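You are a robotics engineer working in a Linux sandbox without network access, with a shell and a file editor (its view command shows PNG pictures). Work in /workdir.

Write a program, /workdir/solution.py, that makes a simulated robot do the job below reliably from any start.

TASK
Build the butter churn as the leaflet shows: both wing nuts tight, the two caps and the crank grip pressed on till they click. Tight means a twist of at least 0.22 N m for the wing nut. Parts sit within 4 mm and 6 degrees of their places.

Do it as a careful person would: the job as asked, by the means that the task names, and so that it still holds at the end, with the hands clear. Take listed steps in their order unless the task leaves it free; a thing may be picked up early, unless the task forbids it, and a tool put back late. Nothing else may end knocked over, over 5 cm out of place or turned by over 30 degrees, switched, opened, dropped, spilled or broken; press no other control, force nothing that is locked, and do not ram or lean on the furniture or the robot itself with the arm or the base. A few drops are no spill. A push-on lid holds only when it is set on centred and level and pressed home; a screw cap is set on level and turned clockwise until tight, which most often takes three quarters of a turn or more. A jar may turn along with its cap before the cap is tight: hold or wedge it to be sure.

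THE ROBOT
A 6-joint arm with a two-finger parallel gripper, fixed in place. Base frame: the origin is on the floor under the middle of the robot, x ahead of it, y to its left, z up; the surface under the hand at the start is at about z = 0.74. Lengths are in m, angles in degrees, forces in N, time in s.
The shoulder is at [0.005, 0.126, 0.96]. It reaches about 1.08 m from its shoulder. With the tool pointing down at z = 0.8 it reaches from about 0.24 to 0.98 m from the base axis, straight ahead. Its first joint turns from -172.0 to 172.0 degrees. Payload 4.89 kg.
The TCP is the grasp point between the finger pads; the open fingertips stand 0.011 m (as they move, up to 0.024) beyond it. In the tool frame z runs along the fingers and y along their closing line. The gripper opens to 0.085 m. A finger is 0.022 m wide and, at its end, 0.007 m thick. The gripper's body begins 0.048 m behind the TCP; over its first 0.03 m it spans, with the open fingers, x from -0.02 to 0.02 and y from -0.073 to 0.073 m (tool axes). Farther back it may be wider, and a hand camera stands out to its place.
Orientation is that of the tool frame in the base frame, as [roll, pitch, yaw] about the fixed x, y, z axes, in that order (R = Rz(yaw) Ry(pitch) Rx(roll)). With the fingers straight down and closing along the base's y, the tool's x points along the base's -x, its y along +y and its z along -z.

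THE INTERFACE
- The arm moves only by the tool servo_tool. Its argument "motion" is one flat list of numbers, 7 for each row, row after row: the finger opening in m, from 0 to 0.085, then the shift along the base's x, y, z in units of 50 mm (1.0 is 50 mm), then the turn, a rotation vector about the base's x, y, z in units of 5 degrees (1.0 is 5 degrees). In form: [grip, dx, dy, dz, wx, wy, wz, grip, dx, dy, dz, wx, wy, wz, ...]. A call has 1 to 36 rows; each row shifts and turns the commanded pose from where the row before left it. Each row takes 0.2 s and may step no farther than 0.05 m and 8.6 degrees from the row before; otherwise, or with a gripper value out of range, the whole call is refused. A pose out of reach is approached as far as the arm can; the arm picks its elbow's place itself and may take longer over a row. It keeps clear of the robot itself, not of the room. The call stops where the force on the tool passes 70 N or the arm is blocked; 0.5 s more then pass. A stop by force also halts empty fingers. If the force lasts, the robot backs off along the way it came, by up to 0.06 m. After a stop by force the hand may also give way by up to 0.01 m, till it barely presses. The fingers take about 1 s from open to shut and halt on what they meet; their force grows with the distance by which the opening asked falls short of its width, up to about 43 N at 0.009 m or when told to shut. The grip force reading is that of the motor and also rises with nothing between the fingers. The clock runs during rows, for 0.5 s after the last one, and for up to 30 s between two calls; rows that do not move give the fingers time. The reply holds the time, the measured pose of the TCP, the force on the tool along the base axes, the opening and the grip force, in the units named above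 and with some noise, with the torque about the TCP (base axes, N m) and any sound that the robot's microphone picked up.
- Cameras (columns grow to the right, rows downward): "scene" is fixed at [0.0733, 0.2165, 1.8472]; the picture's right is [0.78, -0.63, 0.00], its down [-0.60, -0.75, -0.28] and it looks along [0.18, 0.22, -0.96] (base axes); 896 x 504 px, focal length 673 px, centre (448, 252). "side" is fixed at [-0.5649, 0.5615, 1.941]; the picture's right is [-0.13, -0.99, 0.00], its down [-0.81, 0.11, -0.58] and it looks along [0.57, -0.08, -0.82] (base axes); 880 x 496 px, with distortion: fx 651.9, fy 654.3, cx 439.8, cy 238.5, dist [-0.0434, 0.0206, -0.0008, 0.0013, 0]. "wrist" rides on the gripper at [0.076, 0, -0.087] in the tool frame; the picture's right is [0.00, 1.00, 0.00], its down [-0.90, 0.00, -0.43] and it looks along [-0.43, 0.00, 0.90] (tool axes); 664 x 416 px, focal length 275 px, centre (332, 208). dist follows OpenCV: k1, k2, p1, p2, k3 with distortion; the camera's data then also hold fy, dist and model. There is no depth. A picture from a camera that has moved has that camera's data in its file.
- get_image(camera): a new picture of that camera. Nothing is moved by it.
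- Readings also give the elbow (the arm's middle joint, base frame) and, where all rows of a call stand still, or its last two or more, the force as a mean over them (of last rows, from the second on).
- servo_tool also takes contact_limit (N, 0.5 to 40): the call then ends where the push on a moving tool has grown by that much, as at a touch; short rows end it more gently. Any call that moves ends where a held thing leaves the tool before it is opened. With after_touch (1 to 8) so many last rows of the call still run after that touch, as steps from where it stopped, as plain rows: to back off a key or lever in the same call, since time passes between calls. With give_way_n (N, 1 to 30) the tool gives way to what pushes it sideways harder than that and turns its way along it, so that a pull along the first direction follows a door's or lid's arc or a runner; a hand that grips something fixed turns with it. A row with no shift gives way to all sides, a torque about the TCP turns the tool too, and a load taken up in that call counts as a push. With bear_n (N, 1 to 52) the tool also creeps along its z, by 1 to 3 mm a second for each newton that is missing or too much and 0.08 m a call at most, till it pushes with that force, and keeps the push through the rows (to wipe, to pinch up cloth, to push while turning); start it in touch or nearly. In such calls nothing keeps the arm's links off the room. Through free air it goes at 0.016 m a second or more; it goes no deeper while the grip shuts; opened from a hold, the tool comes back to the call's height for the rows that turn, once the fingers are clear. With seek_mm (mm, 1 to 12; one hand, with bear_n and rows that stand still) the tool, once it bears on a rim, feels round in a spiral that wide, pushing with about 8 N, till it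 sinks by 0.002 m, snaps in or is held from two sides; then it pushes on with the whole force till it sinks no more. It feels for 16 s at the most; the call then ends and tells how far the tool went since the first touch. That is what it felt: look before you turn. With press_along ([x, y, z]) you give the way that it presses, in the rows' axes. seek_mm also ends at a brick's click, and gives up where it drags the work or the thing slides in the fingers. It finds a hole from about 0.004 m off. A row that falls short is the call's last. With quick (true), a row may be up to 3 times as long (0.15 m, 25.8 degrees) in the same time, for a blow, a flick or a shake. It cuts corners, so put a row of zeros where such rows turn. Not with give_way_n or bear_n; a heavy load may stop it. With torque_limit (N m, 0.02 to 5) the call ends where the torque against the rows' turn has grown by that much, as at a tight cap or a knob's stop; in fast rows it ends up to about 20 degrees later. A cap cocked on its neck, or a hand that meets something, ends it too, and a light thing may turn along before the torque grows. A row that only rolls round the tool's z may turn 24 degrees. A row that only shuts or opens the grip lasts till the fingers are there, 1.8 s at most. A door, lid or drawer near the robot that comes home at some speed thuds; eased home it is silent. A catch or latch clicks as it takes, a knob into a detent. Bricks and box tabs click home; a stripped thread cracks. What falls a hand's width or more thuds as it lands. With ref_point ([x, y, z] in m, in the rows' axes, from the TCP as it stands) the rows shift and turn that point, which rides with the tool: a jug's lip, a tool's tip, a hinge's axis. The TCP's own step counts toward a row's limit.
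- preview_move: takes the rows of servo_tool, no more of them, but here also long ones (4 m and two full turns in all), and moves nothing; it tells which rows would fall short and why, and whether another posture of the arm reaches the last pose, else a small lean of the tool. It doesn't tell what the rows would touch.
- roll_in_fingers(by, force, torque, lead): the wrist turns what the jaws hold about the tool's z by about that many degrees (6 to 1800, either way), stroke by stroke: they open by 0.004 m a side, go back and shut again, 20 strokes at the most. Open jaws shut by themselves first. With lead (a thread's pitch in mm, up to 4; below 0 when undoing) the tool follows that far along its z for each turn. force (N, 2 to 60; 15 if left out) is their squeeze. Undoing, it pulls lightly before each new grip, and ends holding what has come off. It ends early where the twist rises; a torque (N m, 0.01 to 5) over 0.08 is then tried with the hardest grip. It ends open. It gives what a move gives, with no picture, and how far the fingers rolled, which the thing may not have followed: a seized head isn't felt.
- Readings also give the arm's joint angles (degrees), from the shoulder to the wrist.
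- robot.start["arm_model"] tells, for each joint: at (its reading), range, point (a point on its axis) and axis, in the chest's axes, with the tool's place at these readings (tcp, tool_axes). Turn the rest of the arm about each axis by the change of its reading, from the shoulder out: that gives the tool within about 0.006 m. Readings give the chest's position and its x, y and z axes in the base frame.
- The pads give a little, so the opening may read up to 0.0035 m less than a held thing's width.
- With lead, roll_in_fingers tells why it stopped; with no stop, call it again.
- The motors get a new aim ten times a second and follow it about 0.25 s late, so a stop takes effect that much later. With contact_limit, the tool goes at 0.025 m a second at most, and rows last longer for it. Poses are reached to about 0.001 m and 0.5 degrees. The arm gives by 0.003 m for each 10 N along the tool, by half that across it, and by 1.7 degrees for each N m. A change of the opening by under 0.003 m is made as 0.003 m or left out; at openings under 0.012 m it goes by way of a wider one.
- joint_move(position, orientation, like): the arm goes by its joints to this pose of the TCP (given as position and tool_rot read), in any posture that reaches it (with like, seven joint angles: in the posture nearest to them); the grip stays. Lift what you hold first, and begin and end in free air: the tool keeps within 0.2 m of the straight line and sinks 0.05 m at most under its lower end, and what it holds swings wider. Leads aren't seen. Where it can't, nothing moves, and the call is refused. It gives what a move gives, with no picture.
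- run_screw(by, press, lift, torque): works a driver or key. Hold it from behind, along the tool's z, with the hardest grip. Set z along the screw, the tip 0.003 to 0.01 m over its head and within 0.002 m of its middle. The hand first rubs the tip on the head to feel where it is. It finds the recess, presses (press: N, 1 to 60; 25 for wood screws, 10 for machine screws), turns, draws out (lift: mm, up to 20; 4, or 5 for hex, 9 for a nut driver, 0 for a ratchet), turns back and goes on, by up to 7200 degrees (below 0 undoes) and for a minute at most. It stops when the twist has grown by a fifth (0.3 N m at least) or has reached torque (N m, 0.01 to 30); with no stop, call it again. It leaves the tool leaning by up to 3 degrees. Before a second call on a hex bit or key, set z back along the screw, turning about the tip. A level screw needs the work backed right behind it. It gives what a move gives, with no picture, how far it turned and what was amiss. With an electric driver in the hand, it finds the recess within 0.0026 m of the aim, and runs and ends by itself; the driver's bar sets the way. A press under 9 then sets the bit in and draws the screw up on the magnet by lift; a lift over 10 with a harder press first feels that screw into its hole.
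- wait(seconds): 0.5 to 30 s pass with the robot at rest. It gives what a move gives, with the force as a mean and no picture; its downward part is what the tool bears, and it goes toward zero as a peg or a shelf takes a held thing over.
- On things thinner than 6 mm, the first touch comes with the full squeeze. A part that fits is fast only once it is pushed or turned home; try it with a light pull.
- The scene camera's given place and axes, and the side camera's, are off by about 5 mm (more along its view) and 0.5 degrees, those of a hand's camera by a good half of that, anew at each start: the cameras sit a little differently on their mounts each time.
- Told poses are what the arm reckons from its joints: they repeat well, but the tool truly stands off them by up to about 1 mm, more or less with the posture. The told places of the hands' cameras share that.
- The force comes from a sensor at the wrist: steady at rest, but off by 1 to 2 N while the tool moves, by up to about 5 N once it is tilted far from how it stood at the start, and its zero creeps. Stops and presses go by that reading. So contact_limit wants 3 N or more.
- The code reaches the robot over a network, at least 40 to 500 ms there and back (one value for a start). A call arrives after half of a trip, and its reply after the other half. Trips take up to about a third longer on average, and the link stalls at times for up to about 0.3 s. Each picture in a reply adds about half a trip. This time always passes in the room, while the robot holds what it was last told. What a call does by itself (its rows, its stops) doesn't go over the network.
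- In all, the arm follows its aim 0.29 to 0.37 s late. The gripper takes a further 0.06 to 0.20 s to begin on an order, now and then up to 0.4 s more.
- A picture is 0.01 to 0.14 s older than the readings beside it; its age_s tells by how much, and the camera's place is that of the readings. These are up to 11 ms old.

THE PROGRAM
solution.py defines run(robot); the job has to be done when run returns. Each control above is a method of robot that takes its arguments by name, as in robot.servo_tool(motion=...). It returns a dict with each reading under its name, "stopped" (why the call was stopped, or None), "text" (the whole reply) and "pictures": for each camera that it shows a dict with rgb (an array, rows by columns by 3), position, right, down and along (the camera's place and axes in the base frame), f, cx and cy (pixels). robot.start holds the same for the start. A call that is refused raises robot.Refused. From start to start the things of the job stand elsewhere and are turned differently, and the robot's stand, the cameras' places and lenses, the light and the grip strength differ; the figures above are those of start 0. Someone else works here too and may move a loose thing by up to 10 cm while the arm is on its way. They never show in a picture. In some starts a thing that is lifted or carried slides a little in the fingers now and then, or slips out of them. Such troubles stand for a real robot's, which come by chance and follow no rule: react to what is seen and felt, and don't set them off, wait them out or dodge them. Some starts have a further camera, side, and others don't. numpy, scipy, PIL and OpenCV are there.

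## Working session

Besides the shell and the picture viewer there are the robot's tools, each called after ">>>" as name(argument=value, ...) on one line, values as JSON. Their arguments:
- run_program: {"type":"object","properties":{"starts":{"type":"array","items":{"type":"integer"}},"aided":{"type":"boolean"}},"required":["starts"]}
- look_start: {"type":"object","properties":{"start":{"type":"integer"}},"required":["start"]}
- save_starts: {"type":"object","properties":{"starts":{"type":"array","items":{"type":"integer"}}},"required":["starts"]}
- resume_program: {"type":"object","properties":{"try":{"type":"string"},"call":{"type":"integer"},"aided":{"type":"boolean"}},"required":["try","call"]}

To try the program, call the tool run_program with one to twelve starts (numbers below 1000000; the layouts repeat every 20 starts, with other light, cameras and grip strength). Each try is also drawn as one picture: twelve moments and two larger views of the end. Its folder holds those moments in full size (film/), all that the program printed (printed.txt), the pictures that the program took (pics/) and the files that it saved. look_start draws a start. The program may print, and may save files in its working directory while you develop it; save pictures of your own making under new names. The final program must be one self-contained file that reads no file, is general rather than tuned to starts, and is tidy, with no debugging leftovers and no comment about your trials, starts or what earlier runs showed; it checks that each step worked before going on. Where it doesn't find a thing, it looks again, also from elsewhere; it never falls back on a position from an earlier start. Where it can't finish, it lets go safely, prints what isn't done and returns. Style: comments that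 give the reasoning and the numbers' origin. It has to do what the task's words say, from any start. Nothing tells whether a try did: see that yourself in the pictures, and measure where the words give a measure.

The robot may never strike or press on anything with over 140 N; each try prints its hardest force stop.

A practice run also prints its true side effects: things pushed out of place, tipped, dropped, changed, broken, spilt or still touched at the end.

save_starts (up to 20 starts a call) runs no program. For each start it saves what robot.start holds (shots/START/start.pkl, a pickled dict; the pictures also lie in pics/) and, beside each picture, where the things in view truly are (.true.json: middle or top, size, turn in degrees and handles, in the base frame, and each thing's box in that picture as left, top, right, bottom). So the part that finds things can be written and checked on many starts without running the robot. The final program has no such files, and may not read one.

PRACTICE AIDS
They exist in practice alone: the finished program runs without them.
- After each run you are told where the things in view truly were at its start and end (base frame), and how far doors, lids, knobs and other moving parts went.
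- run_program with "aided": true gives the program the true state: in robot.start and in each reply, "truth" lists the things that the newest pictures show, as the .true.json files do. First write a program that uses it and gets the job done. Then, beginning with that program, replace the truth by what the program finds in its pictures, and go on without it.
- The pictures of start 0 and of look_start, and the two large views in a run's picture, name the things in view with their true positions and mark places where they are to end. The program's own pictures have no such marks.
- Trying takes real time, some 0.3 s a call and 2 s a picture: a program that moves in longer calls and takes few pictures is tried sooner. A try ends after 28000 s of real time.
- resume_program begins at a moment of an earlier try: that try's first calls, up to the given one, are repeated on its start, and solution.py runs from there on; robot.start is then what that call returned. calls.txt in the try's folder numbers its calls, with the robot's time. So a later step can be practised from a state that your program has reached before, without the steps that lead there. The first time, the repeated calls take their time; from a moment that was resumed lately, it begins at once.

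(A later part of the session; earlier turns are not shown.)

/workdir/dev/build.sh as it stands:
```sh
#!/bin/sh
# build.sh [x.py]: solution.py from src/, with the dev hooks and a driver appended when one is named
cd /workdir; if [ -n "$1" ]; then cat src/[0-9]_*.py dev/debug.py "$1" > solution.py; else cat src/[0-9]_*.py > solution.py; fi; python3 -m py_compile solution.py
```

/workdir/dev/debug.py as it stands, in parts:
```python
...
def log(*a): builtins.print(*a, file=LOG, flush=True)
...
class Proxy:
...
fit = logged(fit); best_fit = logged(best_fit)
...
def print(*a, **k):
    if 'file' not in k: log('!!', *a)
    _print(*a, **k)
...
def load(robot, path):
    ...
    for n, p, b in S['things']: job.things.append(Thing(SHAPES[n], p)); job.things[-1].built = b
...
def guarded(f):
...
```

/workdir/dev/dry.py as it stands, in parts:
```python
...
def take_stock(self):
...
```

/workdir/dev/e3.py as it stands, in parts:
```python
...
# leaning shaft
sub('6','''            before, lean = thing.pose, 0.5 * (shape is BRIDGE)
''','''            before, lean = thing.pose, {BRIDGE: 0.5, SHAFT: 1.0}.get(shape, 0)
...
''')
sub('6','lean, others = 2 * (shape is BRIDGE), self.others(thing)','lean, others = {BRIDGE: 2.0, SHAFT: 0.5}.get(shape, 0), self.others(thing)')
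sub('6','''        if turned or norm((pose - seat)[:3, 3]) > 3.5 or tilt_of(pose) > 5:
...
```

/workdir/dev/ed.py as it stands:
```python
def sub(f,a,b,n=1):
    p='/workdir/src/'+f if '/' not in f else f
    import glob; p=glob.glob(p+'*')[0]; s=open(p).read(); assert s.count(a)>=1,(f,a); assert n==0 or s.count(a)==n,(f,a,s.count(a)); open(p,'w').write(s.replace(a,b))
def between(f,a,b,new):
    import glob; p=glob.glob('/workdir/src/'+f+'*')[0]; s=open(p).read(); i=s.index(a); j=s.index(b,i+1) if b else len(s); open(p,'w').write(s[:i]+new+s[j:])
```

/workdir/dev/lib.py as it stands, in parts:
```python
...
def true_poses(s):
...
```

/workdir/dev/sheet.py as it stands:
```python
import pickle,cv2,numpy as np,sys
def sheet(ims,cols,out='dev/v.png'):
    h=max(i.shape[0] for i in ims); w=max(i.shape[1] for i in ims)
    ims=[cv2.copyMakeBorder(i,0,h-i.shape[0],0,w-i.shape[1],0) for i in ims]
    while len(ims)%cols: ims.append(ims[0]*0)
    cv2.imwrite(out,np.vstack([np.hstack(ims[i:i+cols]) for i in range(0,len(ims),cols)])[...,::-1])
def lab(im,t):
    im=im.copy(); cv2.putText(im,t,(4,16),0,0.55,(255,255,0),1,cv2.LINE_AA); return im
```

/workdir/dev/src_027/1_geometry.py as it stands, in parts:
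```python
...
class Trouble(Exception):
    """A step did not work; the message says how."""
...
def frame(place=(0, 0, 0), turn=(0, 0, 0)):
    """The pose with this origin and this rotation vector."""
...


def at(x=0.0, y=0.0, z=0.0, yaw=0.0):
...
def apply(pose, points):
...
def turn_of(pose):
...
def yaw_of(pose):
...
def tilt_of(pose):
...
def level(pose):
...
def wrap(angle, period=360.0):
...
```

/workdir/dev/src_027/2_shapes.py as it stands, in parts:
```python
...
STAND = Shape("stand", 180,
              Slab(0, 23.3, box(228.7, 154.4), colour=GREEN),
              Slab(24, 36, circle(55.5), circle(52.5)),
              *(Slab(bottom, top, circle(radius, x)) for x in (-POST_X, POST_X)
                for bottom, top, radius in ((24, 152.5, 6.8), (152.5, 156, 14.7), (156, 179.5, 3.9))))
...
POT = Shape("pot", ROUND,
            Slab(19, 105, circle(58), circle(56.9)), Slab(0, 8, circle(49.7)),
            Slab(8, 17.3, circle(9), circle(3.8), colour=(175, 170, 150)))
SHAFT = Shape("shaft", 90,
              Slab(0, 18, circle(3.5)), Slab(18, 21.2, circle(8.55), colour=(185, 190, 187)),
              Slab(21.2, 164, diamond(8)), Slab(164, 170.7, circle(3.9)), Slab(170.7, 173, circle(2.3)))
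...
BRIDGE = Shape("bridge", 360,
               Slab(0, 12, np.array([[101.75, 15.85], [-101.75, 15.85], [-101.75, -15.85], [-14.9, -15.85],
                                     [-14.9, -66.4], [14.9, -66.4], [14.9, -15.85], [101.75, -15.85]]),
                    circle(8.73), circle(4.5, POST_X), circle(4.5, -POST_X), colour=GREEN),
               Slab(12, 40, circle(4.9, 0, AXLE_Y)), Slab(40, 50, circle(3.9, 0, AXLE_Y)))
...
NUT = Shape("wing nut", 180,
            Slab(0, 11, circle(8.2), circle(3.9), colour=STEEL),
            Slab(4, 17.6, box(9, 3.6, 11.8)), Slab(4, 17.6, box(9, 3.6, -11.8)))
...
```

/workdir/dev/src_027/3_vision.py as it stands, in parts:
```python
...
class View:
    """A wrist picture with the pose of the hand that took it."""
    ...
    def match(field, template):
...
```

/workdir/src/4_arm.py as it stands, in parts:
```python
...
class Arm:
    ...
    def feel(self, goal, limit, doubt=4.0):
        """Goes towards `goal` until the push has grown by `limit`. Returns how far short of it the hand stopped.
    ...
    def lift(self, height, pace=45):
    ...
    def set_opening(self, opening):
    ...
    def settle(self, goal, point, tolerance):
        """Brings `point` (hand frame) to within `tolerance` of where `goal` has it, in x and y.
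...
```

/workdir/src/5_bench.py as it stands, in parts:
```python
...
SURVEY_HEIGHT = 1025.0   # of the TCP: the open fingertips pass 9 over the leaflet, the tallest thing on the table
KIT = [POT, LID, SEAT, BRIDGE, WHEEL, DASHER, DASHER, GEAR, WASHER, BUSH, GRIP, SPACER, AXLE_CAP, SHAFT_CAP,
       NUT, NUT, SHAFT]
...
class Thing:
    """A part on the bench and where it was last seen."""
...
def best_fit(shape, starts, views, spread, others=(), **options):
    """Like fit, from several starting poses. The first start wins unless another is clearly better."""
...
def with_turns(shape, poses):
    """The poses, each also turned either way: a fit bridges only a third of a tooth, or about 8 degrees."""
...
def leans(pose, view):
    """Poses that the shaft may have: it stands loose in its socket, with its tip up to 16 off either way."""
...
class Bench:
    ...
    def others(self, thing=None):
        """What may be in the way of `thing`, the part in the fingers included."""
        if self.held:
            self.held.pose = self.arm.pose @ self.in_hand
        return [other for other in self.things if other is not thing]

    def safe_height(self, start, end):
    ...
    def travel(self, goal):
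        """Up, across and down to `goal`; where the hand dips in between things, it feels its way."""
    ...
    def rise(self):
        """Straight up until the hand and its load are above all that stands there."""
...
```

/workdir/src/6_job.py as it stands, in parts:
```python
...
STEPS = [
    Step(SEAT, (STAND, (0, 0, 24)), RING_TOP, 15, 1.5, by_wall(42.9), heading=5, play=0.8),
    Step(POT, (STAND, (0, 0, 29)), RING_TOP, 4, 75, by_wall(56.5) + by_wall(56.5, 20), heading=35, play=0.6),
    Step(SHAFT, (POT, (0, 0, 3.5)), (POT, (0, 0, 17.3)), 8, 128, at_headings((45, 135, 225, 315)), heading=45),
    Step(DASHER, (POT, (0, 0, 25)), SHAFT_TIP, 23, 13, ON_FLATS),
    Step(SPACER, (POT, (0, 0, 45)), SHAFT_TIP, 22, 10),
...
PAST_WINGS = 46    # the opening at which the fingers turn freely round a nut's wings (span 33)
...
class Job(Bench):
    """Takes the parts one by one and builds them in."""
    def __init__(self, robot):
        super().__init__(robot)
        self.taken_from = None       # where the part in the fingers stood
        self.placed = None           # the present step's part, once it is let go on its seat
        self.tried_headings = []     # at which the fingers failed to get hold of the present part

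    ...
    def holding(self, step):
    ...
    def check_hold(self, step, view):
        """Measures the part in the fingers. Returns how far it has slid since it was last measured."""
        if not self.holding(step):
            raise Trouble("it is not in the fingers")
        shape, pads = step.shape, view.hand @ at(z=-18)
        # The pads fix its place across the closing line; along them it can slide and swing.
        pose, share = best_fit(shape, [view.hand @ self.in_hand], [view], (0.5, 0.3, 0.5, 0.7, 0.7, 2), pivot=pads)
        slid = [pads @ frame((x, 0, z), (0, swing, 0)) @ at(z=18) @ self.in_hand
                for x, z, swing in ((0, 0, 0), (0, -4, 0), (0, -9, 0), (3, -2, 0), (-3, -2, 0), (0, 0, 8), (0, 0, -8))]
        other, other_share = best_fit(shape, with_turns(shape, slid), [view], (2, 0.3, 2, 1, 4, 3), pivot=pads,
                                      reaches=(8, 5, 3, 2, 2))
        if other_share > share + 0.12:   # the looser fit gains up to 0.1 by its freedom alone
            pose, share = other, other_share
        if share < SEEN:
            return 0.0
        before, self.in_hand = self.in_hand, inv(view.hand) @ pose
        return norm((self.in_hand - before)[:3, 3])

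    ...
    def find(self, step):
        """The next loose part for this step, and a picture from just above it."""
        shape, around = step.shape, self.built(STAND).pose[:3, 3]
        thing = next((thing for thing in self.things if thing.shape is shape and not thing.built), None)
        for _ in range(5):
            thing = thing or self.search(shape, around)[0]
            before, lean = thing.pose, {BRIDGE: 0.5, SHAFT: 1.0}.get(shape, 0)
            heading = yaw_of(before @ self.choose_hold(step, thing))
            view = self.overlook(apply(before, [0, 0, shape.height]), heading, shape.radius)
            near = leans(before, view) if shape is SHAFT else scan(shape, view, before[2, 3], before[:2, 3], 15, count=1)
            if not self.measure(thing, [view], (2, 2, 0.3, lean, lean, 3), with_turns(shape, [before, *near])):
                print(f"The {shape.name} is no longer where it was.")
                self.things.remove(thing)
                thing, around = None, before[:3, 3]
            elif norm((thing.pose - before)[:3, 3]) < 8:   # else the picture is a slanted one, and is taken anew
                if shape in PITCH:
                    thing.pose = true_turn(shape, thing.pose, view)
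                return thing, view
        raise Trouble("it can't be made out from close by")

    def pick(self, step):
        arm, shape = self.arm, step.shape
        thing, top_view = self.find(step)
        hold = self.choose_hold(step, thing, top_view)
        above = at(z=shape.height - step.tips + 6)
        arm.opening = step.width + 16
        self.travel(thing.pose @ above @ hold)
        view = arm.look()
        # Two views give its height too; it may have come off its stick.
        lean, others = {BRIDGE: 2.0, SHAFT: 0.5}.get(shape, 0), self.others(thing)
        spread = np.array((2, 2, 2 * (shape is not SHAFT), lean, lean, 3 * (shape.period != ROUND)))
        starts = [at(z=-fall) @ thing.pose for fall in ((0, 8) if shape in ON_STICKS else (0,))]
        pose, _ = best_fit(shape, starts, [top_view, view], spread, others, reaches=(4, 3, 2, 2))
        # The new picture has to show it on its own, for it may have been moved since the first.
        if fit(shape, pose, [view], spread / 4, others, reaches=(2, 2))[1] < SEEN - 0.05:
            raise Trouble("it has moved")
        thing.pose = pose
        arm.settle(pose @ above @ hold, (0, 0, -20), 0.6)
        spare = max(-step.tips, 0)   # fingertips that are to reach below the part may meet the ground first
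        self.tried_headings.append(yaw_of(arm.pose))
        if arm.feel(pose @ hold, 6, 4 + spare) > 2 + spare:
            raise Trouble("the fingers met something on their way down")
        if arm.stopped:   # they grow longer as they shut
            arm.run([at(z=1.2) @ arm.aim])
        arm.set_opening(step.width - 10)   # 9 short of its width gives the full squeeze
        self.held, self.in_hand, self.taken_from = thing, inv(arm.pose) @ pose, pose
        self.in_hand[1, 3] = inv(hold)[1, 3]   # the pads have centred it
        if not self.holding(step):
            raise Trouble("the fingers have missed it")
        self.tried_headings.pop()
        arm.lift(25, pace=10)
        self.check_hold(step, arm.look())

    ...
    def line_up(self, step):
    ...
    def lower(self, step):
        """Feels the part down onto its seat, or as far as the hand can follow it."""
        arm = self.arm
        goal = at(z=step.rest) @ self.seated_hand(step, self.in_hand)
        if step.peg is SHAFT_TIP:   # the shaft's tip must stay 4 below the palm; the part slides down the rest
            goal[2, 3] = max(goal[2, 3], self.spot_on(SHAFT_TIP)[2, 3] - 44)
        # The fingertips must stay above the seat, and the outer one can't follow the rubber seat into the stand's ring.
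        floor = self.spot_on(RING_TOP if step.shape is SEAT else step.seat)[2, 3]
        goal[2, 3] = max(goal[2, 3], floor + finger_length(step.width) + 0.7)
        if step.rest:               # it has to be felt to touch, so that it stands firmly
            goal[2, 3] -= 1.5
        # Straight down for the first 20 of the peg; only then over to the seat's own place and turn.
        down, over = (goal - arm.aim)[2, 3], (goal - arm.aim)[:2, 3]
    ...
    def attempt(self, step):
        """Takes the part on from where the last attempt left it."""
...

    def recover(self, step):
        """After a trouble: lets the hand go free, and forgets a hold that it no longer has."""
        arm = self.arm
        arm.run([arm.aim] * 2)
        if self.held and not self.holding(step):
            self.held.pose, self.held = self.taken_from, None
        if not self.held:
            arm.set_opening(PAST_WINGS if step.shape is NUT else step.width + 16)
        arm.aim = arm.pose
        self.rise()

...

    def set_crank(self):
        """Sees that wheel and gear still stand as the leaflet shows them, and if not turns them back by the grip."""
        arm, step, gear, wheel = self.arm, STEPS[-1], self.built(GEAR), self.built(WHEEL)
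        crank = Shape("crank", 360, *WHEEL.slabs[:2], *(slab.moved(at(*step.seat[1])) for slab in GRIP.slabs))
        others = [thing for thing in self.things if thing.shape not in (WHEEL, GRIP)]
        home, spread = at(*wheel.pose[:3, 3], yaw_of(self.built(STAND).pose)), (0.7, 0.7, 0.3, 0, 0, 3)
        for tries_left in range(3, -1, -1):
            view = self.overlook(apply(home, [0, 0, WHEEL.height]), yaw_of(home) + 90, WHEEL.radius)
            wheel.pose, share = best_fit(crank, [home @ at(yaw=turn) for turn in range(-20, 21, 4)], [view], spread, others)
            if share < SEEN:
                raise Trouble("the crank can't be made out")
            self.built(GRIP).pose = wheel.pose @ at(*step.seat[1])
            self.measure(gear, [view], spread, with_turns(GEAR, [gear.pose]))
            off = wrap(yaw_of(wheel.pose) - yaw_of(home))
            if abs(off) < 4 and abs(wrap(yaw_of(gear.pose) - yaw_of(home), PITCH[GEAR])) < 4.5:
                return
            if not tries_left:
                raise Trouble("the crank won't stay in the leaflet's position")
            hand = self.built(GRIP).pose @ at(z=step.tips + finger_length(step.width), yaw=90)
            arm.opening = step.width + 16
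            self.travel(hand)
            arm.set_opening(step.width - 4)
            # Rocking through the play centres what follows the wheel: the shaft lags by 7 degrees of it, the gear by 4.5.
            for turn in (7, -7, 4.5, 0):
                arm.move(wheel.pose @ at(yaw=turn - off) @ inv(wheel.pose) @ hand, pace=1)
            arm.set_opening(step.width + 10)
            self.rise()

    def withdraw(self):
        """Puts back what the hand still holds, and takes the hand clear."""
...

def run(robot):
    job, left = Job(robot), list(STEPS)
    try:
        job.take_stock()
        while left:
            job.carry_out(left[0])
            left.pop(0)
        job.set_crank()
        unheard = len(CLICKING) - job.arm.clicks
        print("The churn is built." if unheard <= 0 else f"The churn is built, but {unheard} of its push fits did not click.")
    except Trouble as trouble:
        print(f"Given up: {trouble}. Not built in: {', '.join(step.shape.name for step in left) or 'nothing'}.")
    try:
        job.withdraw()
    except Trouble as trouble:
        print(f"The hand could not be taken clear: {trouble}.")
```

```bash
cd /workdir/dev; cat > e4.py <<'E'
from ed import *
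between('6','''        slid = [pads @ frame''','''        other, other_share''','''        slides = [(0, drop, 0) for drop in np.arange(0, max(shape.height - step.tips, 10), 4.5)]
        slid = [at(z=-drop) @ pads @ frame((x, 0, 0), (0, swing, 0)) @ at(z=18) @ self.in_hand
                for x, drop, swing in slides + [(3, 2, 0), (-3, 2, 0), (0, 0, 8), (0, 0, -8)]]
''')
sub('6','(2, 0.3, 2, 1, 4, 3), pivot=pads','(2, 0.5, 2, 1.5, 4, 3), pivot=pads')
between('6','''    def recover(self, step):''','''    def set_crank''','''    def put_back(self):
        """Sets the part in the fingers down where it was taken from."""
        arm, back = self.arm, self.taken_from @ inv(self.in_hand)
        self.travel(at(z=30) @ back)
        arm.feel(back, 5)
        self.held.pose, self.held = self.taken_from, None
        arm.set_opening(arm.width + 12)
        self.rise()

    def recover(self, step):
        """After a trouble: lets the hand go free, and forgets a hold that it no longer has."""
        arm = self.arm
        arm.run([arm.aim] * 2)
        if self.held and not self.holding(step):
            self.held.pose, self.held = self.taken_from, None
        if not self.held:
            arm.set_opening(PAST_WINGS if step.shape is NUT else step.width + 16)
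        arm.aim = arm.pose
        self.rise()

    def carry_out(self, step):
        self.placed, self.tried_headings = None, []
        for failures in range(6):
            try:
                if self.held and failures == 3:   # the hold itself may be at fault
                    self.put_back()
                return self.attempt(step)
            except Trouble as trouble:
                print(f"The {step.shape.name}: {trouble}.")
                self.recover(step)
        raise Trouble(f"the {step.shape.name} could not be built in")

''')
between('6','''        arm = self.arm
        if self.held:
            back = self.taken_from''','''

def run(robot)''','''        if self.held:
            self.put_back()
        self.arm.lift(max(SURVEY_HEIGHT - self.arm.aim[2, 3], 0))
''')
E
python3 e4.py; cat > t10.py <<'E'
"""replay check_hold on logged views: t10.py RUNGLOB"""
from lib import *
import re
from multiprocessing import Pool
SH={s.name:s for s in [STAND,*KIT]}
def six(T): return np.r_[T[:3, 3], turn_of(inv(level(T)) @ T)[:2], yaw_of(T)]
def one(run):
    cv2.setNumThreads(1)
    V,C,mount=pickle.load(open(run+'/views.pkl','rb')); out=[]
    ids=[int(m[1]) for m in (re.match(r'\s+(\d+) check_hold',l) for l in open(run+'/log.txt')) if m]
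    for i,j in zip(ids[::2],ids[1::2]):
        n,name,pose,oth,share,p0=C[i]; v=View(V[n][0],V[n][1],mount,V[n][2]); step=next(s for s in STEPS if s.shape.name==name)
        old=C[j][2] if C[j][4]>share+.12 else pose
        job=Job.__new__(Job); job.holding=lambda s:True; job.in_hand=inv(v.hand)@p0
        t=time.time(); job.check_hold(step,v); t=time.time()-t
        d=six(job.in_hand)-six(inv(v.hand)@old); d[5]=wrap(d[5])
        if norm(d[:3])>.5 or norm(d[3:])>1.5 or t>6: out.append(f'{run[-12:]} {i} {name} {share:.2f} {C[j][4]:.2f} {d} {t:.1f}s')
    return out
if __name__=='__main__':
    for o in Pool().map(one,sorted(sum((glob.glob(f'/workdir/runs/{a}*') for a in sys.argv[1:]),[]))): print(*o,sep='\n',end='\n' if o else '')
E
nproc; time OMP_NUM_THREADS=1 python3 t10.py 031 030
```

```text
2
/031_start15 15 pot 0.08 0.15 [ -3.27  -1.39 -18.37  -1.14  -0.75  -0.17] 0.3s
/031_start15 17 pot 0.15 0.25 [ -3.63  -3.65 -19.53  -2.4   -2.35  -0.5 ] 0.3s
/031_start15 20 pot 0.18 0.25 [ -3.47  -1.21 -18.15  -2.37  -0.57  -0.2 ] 0.3s
/031_start15 23 pot 0.20 0.26 [ -3.69  -1.09 -17.32  -2.56  -0.39  -0.18] 0.3s
/031_start15 26 pot 0.19 0.27 [ -3.78  -1.18 -17.32  -2.64  -0.46  -0.19] 0.3s
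/031_start15 29 pot 0.20 0.24 [ -4.74  -1.04 -16.98  -3.13  -0.22  -0.17] 0.4s
real	1m0.355s
user	1m51.344s
sys	0m1.466s
```

```bash
cd /workdir; sed -n '/def check_hold/,/def find_stand_again/p;/def put_back/,/def set_crank/p;/def withdraw/,$p' src/6_job.py
```

```text
    def check_hold(self, step, view):
        """Measures the part in the fingers. Returns how far it has slid since it was last measured."""
        if not self.holding(step):
            raise Trouble("it is not in the fingers")
        shape, pads = step.shape, view.hand @ at(z=-18)
        # The pads fix its place across the closing line; along them it can slide and swing.
        pose, share = best_fit(shape, [view.hand @ self.in_hand], [view], (0.5, 0.3, 0.5, 0.7, 0.7, 2), pivot=pads)
        slides = [(0, drop, 0) for drop in np.arange(0, max(shape.height - step.tips, 10), 4.5)]
        slid = [at(z=-drop) @ pads @ frame((x, 0, 0), (0, swing, 0)) @ at(z=18) @ self.in_hand
                for x, drop, swing in slides + [(3, 2, 0), (-3, 2, 0), (0, 0, 8), (0, 0, -8)]]
        other, other_share = best_fit(shape, with_turns(shape, slid), [view], (2, 0.5, 2, 1.5, 4, 3), pivot=pads,
                                      reaches=(8, 5, 3, 2, 2))
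        if other_share > share + 0.12:   # the looser fit gains up to 0.1 by its freedom alone
            pose, share = other, other_share
        if share < SEEN:
            return 0.0
        before, self.in_hand = self.in_hand, inv(view.hand) @ pose
        return norm((self.in_hand - before)[:3, 3])

    def find_stand_again(self):
    def put_back(self):
        """Sets the part in the fingers down where it was taken from."""
        arm, back = self.arm, self.taken_from @ inv(self.in_hand)
        self.travel(at(z=30) @ back)
        arm.feel(back, 5)
        self.held.pose, self.held = self.taken_from, None
        arm.set_opening(arm.width + 12)
        self.rise()

    def recover(self, step):
        """After a trouble: lets the hand go free, and forgets a hold that it no longer has."""
        arm = self.arm
        arm.run([arm.aim] * 2)
        if self.held and not self.holding(step):
            self.held.pose, self.held = self.taken_from, None
        if not self.held:
            arm.set_opening(PAST_WINGS if step.shape is NUT else step.width + 16)
        arm.aim = arm.pose
        self.rise()

    def carry_out(self, step):
        self.placed, self.tried_headings = None, []
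        for failures in range(6):
            try:
                if self.held and failures == 3:   # the hold itself may be at fault
                    self.put_back()
                return self.attempt(step)
            except Trouble as trouble:
                print(f"The {step.shape.name}: {trouble}.")
                self.recover(step)
        raise Trouble(f"the {step.shape.name} could not be built in")

    def set_crank(self):
    def withdraw(self):
        """Puts back what the hand still holds, and takes the hand clear."""
        if self.held:
            self.put_back()
        self.arm.lift(max(SURVEY_HEIGHT - self.arm.aim[2, 3], 0))


def run(robot):
    job, left = Job(robot), list(STEPS)
    try:
        job.take_stock()
        while left:
            job.carry_out(left[0])
            left.pop(0)
        job.set_crank()
        unheard = len(CLICKING) - job.arm.clicks
        print("The churn is built." if unheard <= 0 else f"The churn is built, but {unheard} of its push fits did not click.")
    except Trouble as trouble:
        print(f"Given up: {trouble}. Not built in: {', '.join(step.shape.name for step in left) or 'nothing'}.")
    try:
        job.withdraw()
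    except Trouble as trouble:
        print(f"The hand could not be taken clear: {trouble}.")
```

```bash
cd /workdir; cat > dev/x2.py <<'E'
_wr = within_reach
def run(robot):
    global within_reach
    def within_reach(hand):
        out = _wr(hand); wrist = apply(out, (0, 0, 242)); far = np.hypot(np.sqrt(812 ** 2 - (wrist[2] - 960) ** 2) + 100, 134) - 35
        d = wrist[:2] - [60, 0]
        return at(*d * (min(far / norm(d), 1) - 1)) @ out
    job = Job(Proxy(robot, 0))
    def f():
        job.take_stock()
        for step in STEPS[:4]:
            if step.shape is not POT:
                job.tried_headings = []; job.pick(step); job.line_up(step); log('PUT BACK'); job.put_back()
            job.carry_out(step)
        job.withdraw()
    guarded(f)
E
dev/build.sh dev/x2.py; cd dev; python3 dry.py 1 0.1 | tail -5
```

```text
The crank grip: it is not in the fingers.
The crank grip: it is not in the fingers.
The crank grip: a move was cut short (the held thing left the tool).
Given up: the crank won't stay in the leaflet's position. Not built in: nothing.
492 moves 5 s
```

>>> run_program(starts=[35,55])

```text
start 35: the program ran to its end; ended at 398 s after 153 calls; force stops 0; side effects: none; picture: runs/032_start35/film.png
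truly, at the start (base frame, m): churn stand middle [0.356, 0.588, 0.83], turned -35.0 degrees; rubber seat middle [0.285, 0.833, 0.754], turned -43.0 degrees; churn pot middle [0.183, 0.947, 0.796], turned 85.0 degrees; square shaft middle [0.17, 0.66, 0.83], turned -43.0 degrees; wooden dasher middle [0.119, 0.722, 0.754], turned -43.0 degrees; wooden dasher middle [0.207, 0.758, 0.754], turned -43.0 degrees; wooden spacer middle [0.431, 0.389, 0.754], turned -45.0 degrees; splash lid middle [0.059, 0.82, 0.754], turned -43.0 degrees; churn bridge middle [0.76, 0.454, 0.777], turned -141.0 degrees; flanged bush middle [0.477, 0.434, 0.75], turned -45.0 degrees; small gear middle [0.48, 0.339, 0.756], turned -45.0 degrees; thrust washer middle [0.526, 0.385, 0.754], turned -45.0 degrees; crank wheel middle [0.585, 0.253, 0.761], turned -45.0 degrees; wing nut middle [0.534, 0.483, 0.753], turned 25.0 degrees; wing nut middle [0.584, 0.446, 0.753], turned 25.0 degrees; shaft cap middle [0.577, 0.354, 0.751], turned -45.0 degrees
truly, at the end (base frame, m): churn stand middle [0.356, 0.588, 0.83], turned -35.0 degrees; rubber seat middle [0.355, 0.588, 0.766], turned -133.0 degrees; churn pot middle [0.356, 0.587, 0.821], turned 6.0 degrees; square shaft middle [0.159, 0.748, 0.751], turned -157.0 degrees; wooden dasher middle [0.119, 0.722, 0.754], turned -43.0 degrees; wooden dasher middle [0.207, 0.758, 0.754], turned -43.0 degrees; wooden spacer middle [0.431, 0.389, 0.754], turned -45.0 degrees; splash lid middle [0.059, 0.82, 0.754], turned -43.0 degrees; churn bridge middle [0.76, 0.454, 0.777], turned -141.0 degrees; flanged bush middle [0.477, 0.434, 0.75], turned -45.0 degrees; small gear middle [0.48, 0.339, 0.756], turned -45.0 degrees; thrust washer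 middle [0.526, 0.385, 0.754], turned -45.0 degrees; crank wheel middle [0.585, 0.253, 0.761], turned -45.0 degrees; wing nut middle [0.534, 0.483, 0.753], turned 25.0 degrees; wing nut middle [0.584, 0.446, 0.753], turned 25.0 degrees; shaft cap middle [0.577, 0.354, 0.751], turned -45.0 degrees
The shaft: it has moved.
The shaft: it has moved.
The shaft: it has moved.
The shaft: it has moved.
The shaft: it has moved.
The shaft: it has moved.
'#####', step.shape.name); _carry(self, step)
                                                                       ~~~~~~^^^^^^^^^^^^
  File "solution.py", line 1321, in carry_out
    raise Trouble(f"the {step.shape.name} could not be built in")
<run_path>.Trouble: the shaft could not be built in

start 55: the program ran to its end; ended at 444 s after 194 calls; force stops 0; side effects: none; picture: runs/032_start55/film.png
truly, at the start (base frame, m): churn stand middle [0.356, 0.588, 0.83], turned -35.0 degrees; rubber seat middle [0.285, 0.833, 0.754], turned -43.0 degrees; churn pot middle [0.183, 0.947, 0.796], turned 85.0 degrees; square shaft middle [0.17, 0.66, 0.83], turned -43.0 degrees; wooden dasher middle [0.119, 0.722, 0.754], turned -43.0 degrees; wooden dasher middle [0.207, 0.758, 0.754], turned -43.0 degrees; wooden spacer middle [0.431, 0.389, 0.754], turned -45.0 degrees; splash lid middle [0.059, 0.82, 0.754], turned -43.0 degrees; churn bridge middle [0.76, 0.454, 0.777], turned -141.0 degrees; flanged bush middle [0.477, 0.434, 0.75], turned -45.0 degrees; small gear middle [0.48, 0.339, 0.756], turned -45.0 degrees; thrust washer middle [0.526, 0.385, 0.754], turned -45.0 degrees; crank wheel middle [0.585, 0.253, 0.761], turned -45.0 degrees; wing nut middle [0.534, 0.483, 0.753], turned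 25.0 degrees; wing nut middle [0.584, 0.446, 0.753], turned 25.0 degrees; shaft cap middle [0.577, 0.354, 0.751], turned -45.0 degrees
truly, at the end (base frame, m): churn stand middle [0.356, 0.588, 0.83], turned -35.0 degrees; rubber seat middle [0.355, 0.587, 0.766], turned -135.0 degrees; churn pot middle [0.356, 0.588, 0.821], turned 6.0 degrees; square shaft middle [0.356, 0.588, 0.859], turned -126.0 degrees; wooden dasher middle [0.119, 0.722, 0.754], turned -43.0 degrees; wooden dasher middle [0.356, 0.589, 0.805], turned -36.0 degrees; wooden spacer middle [0.431, 0.389, 0.754], turned -45.0 degrees; splash lid middle [0.059, 0.82, 0.754], turned -43.0 degrees; churn bridge middle [0.76, 0.454, 0.777], turned -141.0 degrees; flanged bush middle [0.477, 0.434, 0.75], turned -45.0 degrees; small gear middle [0.48, 0.339, 0.756], turned -45.0 degrees; thrust washer middle [0.526, 0.385, 0.754], turned -45.0 degrees; crank wheel middle [0.585, 0.253, 0.761], turned -45.0 degrees; wing nut middle [0.534, 0.483, 0.753], turned 25.0 degrees; wing nut middle [0.584, 0.446, 0.753], turned 25.0 degrees; shaft cap middle [0.577, 0.354, 0.751], turned -45.0 degrees
```

```bash
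cd /workdir; awk '/== 2 call/{exit} /confirm pot/{f=1} f' runs/032_start35/log.txt | cut -c1-230; awk '/== 2 call/,0' runs/032_start35/log.txt | cut -c1-200 | head -14; echo; awk '/== 2 call/{exit} /confirm pot/{f=1} f' runs/032_start55/log.txt | cut -c1-200 | tail -8
```

```text
  34 confirm pot v[27, 28] 0.69 [356.45 586.97 769.35   0.24  -0.04 -75.05] d [ 0.49 -0.17  0.2   0.24 -0.04  0.  ]
  35 find shaft v[29] 0.68 [169.6  657.52 743.96  -0.56   0.78  43.29] d [-1.06 -2.37 -0.04 -0.56  0.78  4.55]
  36 pick shaft v[29, 30] 0.64 [170.49 656.07 743.98  -1.08   0.99  45.31] d [ 0.89 -1.46  0.02 -0.52  0.2   2.02]
  37 pick shaft v[30] 0.61 [170.68 655.82 743.98  -1.14   1.03  45.68] d [ 0.18 -0.24  0.01 -0.07  0.04  0.36]
   #95 servo {'contact_limit': 6} [170.2 660.2 895.9] yaw 90.3 F [-0.4, 0.3, 0.3] T [-0.03, -0.04, 0.02] w 24.0 0.0 
   short pick 0.1 [-0.1   0.27]
  38 check_hold shaft v[31] 0.62 [   0.77    0.32 -151.72    0.23   -0.05  -44.33] d [ 1.36  0.32  0.26  0.32 -0.19  0.65]
  39 check_hold shaft v[31] 0.77 [   4.08    0.27 -152.54    0.77   -0.65  -44.11] d [ 4.67  0.27 -0.57  0.86 -0.79  0.87]
  40 check_hold shaft v[32] 0.78 [   4.17    0.15 -152.43    0.74   -0.75  -43.38] d [ 0.09 -0.11  0.11 -0.03 -0.1   0.73]
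  41 check_hold shaft v[32] 0.80 [   3.94    0.15 -151.51    0.89   -0.92  -43.09] d [-0.14 -0.12  1.04  0.12 -0.27  1.02]
  42 line_up pot v[32] 0.56 [357.28 587.29 769.16  -0.    -0.   -75.05] d [ 0.83  0.32  0.   -0.   -0.    0.  ]
  43 check_hold shaft v[33] 0.74 [   4.08    0.13 -152.4     0.73   -0.73  -43.2 ] d [-0.09 -0.02  0.04 -0.02  0.02  0.18]
  44 check_hold shaft v[33] 0.74 [   3.98    0.14 -151.96    0.82   -0.81  -43.22] d [-0.19 -0.01  0.47  0.07 -0.06  0.16]
  45 line_up pot v[33] 0.52 [356.94 587.26 769.13  -0.    -0.   -75.05] d [-0.34 -0.03 -0.03 -0.   -0.   -0.  ]
PUT BACK
   #109 servo {'contact_limit': 5} [170.2 658.4 913.3] yaw 88.4 F [-0.1, 0.9, 1.4] T [-0.1, -0.02, 0.02] w 8.0 44.1 ['stopped in row 8: TOUCH']
   short put_back 16.9 [-0.11 -0.21]
== 2 call 111 real 333 sim clock: 328.1 clicks 0
##### shaft
  46 find shaft v[34] 0.41 [174.99 654.75 744.23  -3.8   -1.17  44.62] d [ 4.5  -1.31  0.26 -2.72 -2.16 -0.7 ]
  47 pick shaft v[34, 35] 0.28 [173.44 654.32 744.15  -3.65  -0.76  41.1 ] d [-1.55 -0.43 -0.08  0.14  0.41 -3.52]
  48 pick shaft v[35] 0.25 [173.   654.8  744.11  -3.61  -0.77  41.06] d [-0.44  0.48 -0.04  0.04 -0.01 -0.04]
!! The shaft: it has moved.
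  49 find shaft v[36] 0.52 [171.28 652.98 744.05  -3.58   0.21  46.93] d [-3.71 -1.77 -0.18  0.22  1.38  2.31]
  50 pick shaft v[36, 37] 0.37 [171.72 653.03 744.07  -3.66   0.21  49.66] d [ 0.43  0.05  0.02 -0.08  0.    2.73]
  51 pick shaft v[37] 0.26 [171.76 652.72 744.08  -3.66   0.2   49.68] d [ 0.04 -0.31  0.02 -0.   -0.01  0.02]
!! The shaft: it has moved.
  52 find shaft v[38] 0.54 [170.76 652.43 744.09  -3.36   1.79  45.72] d [-0.53 -0.55  0.04  0.22  1.58 -1.21]
  53 pick shaft v[38, 39] 0.40 [170.91 652.4  744.1   -3.4    1.73  45.67] d [ 0.15 -0.04  0.01 -0.04 -0.06 -0.06]
  54 pick shaft v[39] 0.27 [170.96 652.22 744.11  -3.42   1.72  45.67] d [ 0.05 -0.17  0.01 -0.02 -0.01  0.  ]
!! The shaft: it has moved.

  41 check_hold shaft v[32] 0.81 [  -0.53    0.16 -152.43   -0.26    0.35  -43.34] d [-0.    0.14 -0.27 -0.05  0.12  2.19]
  42 line_up pot v[32] 0.58 [357.66 588.42 768.99  -0.    -0.   -75.05] d [ 0.42  0.24 -0.15 -0.   -0.    0.  ]
  43 check_hold shaft v[33] 0.76 [  -0.61    0.18 -152.24   -0.22    0.34  -43.47] d [-0.03  0.06 -0.02 -0.01  0.05  0.55]
  44 check_hold shaft v[33] 0.75 [  -0.62    0.2  -152.37   -0.26    0.38  -44.04] d [-0.05  0.08 -0.16 -0.05  0.09 -0.03]
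  45 line_up pot v[33] 0.54 [357.1  588.06 769.     0.    -0.   -75.05] d [-0.56 -0.37  0.    0.    0.    0.  ]
PUT BACK
   #118 servo {'contact_limit': 5} [170.  660.  896.7] yaw 92.3 F [0.5, 0.1, -0.7] T [-0.02, 0.08, 0.01] w 8.2 35.0 
   short put_back 0.5 [-0.42 -0.2 ]
```

```bash
cd /workdir/dev; cat > t11.py <<'E'
"""replay find+pick fits of the shaft with lean spreads"""
from lib import *
import re
SH={s.name:s for s in [STAND,*KIT]}
def six(T): return np.r_[T[:3, 3], turn_of(inv(level(T)) @ T)[:2], yaw_of(T)]
for run in sorted(sum((glob.glob(f'/workdir/runs/{a}*') for a in sys.argv[1:]),[])):
    V,C,mount=pickle.load(open(run+'/views.pkl','rb')); view=lambda n:View(V[n][0],V[n][1],mount,V[n][2])
    s=int(run.split('start')[1]); T=[p for sh,p,_ in true_poses(s) if sh is SHAFT][0]
    L=[l for l in open(run+'/log.txt')]
    for k,l in enumerate(L):
        m=re.match(r'\s+(\d+) find shaft',l)
        if not m or 'pick shaft' not in L[k+1]: continue
        i=int(m[1]); n,_,_,oth,_,before=C[i]; oth=[Thing(SH[a],p) for a,p in oth]; v=view(n); v2=view(C[i+1][0]); out=f'{s:3d} {i:3d}'
        near=leans(before,v)
        for l1,l2 in ((1,.5),(.3,.2),(0,0)):
            p,sh=best_fit(SHAFT,[before,*with_turns(SHAFT,[before,*near])],[v],(2,2,.3,l1,l1,3),oth)
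            sp=np.array((2,2,0,l2,l2,3)); p,_=best_fit(SHAFT,[p],[v,v2],sp,oth,reaches=(4,3,2,2)); s2=fit(SHAFT,p,[v2],sp/4,oth,reaches=(2,2))[1]
            out+=f' | {sh:.2f} {s2:.2f} foot {norm((p-T)[:2,3]):4.1f} tilt {tilt_of(p):3.1f} grip {norm(apply(p,(0,0,135))[:2]-T[:2,3]):4.1f}'
        print(out)
E
OMP_NUM_THREADS=1 python3 t11.py 030 031_start101 032
```

```text
101  24 | 0.71 0.68 foot  1.0 tilt 0.4 grip  0.3 | 0.71 0.65 foot  1.0 tilt 0.4 grip  0.3 | 0.70 0.70 foot  0.4 tilt 0.0 grip  0.4
101  29 | 0.85 0.71 foot  0.3 tilt 4.1 grip  9.6 | 0.85 0.71 foot  0.3 tilt 4.2 grip  9.6 | 0.73 0.68 foot  0.3 tilt 4.1 grip  9.5
101  32 | 0.83 0.69 foot  0.1 tilt 4.2 grip  9.9 | 0.83 0.69 foot  0.1 tilt 4.2 grip  9.9 | 0.71 0.64 foot  0.8 tilt 3.7 grip  9.4
101  35 | 0.84 0.75 foot  0.2 tilt 4.2 grip  9.7 | 0.84 0.75 foot  0.2 tilt 4.2 grip  9.7 | 0.72 0.60 foot  0.9 tilt 3.7 grip  9.4
103  24 | 0.75 0.72 foot  1.5 tilt 0.3 grip  0.8 | 0.75 0.72 foot  1.4 tilt 0.3 grip  0.8 | 0.73 0.69 foot  0.7 tilt 0.0 grip  0.7
103  36 | 0.72 0.68 foot 204.1 tilt 5.4 grip 207.6 | 0.72 0.67 foot 204.1 tilt 5.4 grip 207.6 | 0.73 0.68 foot 204.3 tilt 5.3 grip 207.5
103  48 | 0.76 0.69 foot 203.8 tilt 5.4 grip 216.4 | 0.77 0.69 foot 203.8 tilt 5.3 grip 216.4 | 0.76 0.61 foot 204.4 tilt 5.0 grip 216.1
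104  24 | 0.55 0.68 foot  1.3 tilt 0.3 grip  0.6 | 0.56 0.67 foot  1.2 tilt 0.3 grip  0.6 | 0.54 0.68 foot  1.5 tilt 0.4 grip  0.6
106  24 | 0.77 0.67 foot  1.3 tilt 0.3 grip  0.5 | 0.75 0.66 foot  1.2 tilt 0.3 grip  0.5 | 0.73 0.62 foot  0.4 tilt 0.0 grip  0.4
109  24 | 0.69 0.75 foot  1.5 tilt 0.1 grip  1.2 | 0.68 0.74 foot  1.4 tilt 0.1 grip  1.2 | 0.68 0.72 foot  1.1 tilt 0.0 grip  1.1
110  24 | 0.69 0.47 foot  3.0 tilt 1.3 grip  0.6 | 0.63 0.44 foot  3.0 tilt 1.2 grip  0.6 | 0.59 0.58 foot  1.6 tilt 0.4 grip  1.1
112  25 | 0.78 0.67 foot  0.9 tilt 0.3 grip  0.4 | 0.77 0.66 foot  0.8 tilt 0.2 grip  0.3 | 0.74 0.68 foot  0.2 tilt 0.0 grip  0.2
113  24 | 0.76 0.37 foot  2.7 tilt 1.0 grip  1.2 | 0.69 0.69 foot  1.3 tilt 0.1 grip  1.2 | 0.71 0.67 foot  1.6 tilt 0.4 grip  1.2
114  24 | 0.70 0.67 foot  0.5 tilt 0.1 grip  0.3 | 0.68 0.66 foot  0.5 tilt 0.1 grip  0.3 | 0.69 0.66 foot  0.3 tilt 0.0 grip  0.3
 15  24 | 0.71 0.68 foot  0.9 tilt 0.2 grip  0.5 | 0.70 0.68 foot  0.9 tilt 0.2 grip  0.5 | 0.65 0.69 foot  0.5 tilt 0.0 grip  0.5
 17  24 | 0.79 0.73 foot  0.7 tilt 0.1 grip  0.5 | 0.80 0.73 foot  0.7 tilt 0.1 grip  0.5 | 0.79 0.73 foot  0.6 tilt 0.0 grip  0.6
 19  24 | 0.67 0.72 foot  0.1 tilt 0.1 grip  0.2 | 0.63 0.70 foot  0.3 tilt 0.0 grip  0.2 | 0.61 0.70 foot  0.2 tilt 0.0 grip  0.2
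101  24 | 0.65 0.72 foot  1.5 tilt 0.5 grip  0.4 | 0.65 0.69 foot  1.5 tilt 0.5 grip  0.4 | 0.69 0.73 foot  0.3 tilt 0.0 grip  0.3
 35  35 | 0.68 0.61 foot  4.0 tilt 1.5 grip  0.6 | 0.68 0.59 foot  3.4 tilt 1.3 grip  0.5 | 0.68 0.68 foot  0.8 tilt 0.4 grip  0.4
 35  46 | 0.41 0.25 foot  6.6 tilt 3.7 grip  3.6 | 0.40 0.26 foot  6.6 tilt 3.6 grip  3.6 | 0.34 0.27 foot  4.7 tilt 0.0 grip  4.7
 35  49 | 0.52 0.26 foot  7.2 tilt 3.7 grip  4.6 | 0.52 0.25 foot  7.3 tilt 3.8 grip  4.5 | 0.48 0.23 foot  7.0 tilt 4.0 grip  4.7
 35  52 | 0.54 0.27 foot  7.7 tilt 3.8 grip  2.2 | 0.54 0.26 foot  7.6 tilt 3.8 grip  2.2 | 0.50 0.21 foot  6.8 tilt 3.6 grip  3.9
 35  55 | 0.54 0.29 foot  7.6 tilt 3.8 grip  2.1 | 0.53 0.27 foot  7.6 tilt 3.9 grip  2.1 | 0.49 0.28 foot  7.3 tilt 3.7 grip  1.9
 35  58 | 0.48 0.25 foot  7.7 tilt 3.9 grip  1.9 | 0.51 0.25 foot  7.6 tilt 3.9 grip  1.9 | 0.49 0.27 foot  7.6 tilt 3.9 grip  1.6
 35  61 | 0.47 0.24 foot  7.7 tilt 4.1 grip  1.9 | 0.52 0.25 foot  7.4 tilt 3.9 grip  2.0 | 0.51 0.25 foot  7.0 tilt 3.7 grip  2.0
 55  35 | 0.64 0.73 foot  1.6 tilt 0.4 grip  0.9 | 0.65 0.74 foot  1.7 tilt 0.4 grip  0.8 | 0.65 0.68 foot  0.7 tilt 0.0 grip  0.7
 55  46 | 0.70 0.70 foot  2.3 tilt 0.5 grip  1.1 | 0.68 0.69 foot  2.5 tilt 0.6 grip  1.1 | 0.66 0.71 foot  1.8 tilt 0.4 grip  1.0
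```

```bash
cd /workdir/dev; cat > e5.py <<'E'
from ed import *
sub('6','before, lean = thing.pose, {BRIDGE: 0.5, SHAFT: 1.0}.get(shape, 0)','before, lean = thing.pose, 0.5 * (shape is BRIDGE)')
sub('6','lean, others = {BRIDGE: 2.0, SHAFT: 0.5}.get(shape, 0), self.others(thing)','lean, others = 2 * (shape is BRIDGE), self.others(thing)')
sub('6','''        self.taken_from = None       # where the part in the fingers stood
''','''        self.taken_from = None       # where the part in the fingers stood
        self.grasp = None            # where the hand was as it took that part
''')
sub('6','self.held, self.in_hand, self.taken_from = thing, inv(arm.pose) @ pose, pose','self.held, self.in_hand, self.taken_from, self.grasp = thing, inv(arm.pose) @ pose, pose, arm.pose')
between('6','''        arm, back = self.arm, self.taken_from''','''        self.held.pose, self.held = self.taken_from, None
        arm.set_opening(arm.width + 12)''','''        arm, above = self.arm, at(z=30) @ self.grasp
        self.travel(above)
        arm.settle(above, (0, 0, 0), 0.6)
        arm.feel(self.grasp, 5)
''')
E
python3 e5.py; cd ..; dev/build.sh dev/full.py; cd dev; python3 dry.py 2 0.15 | tail -3
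```

```text
The dasher: it sits off its place.
Given up: the crank won't stay in the leaflet's position. Not built in: nothing.
424 moves 6 s
```

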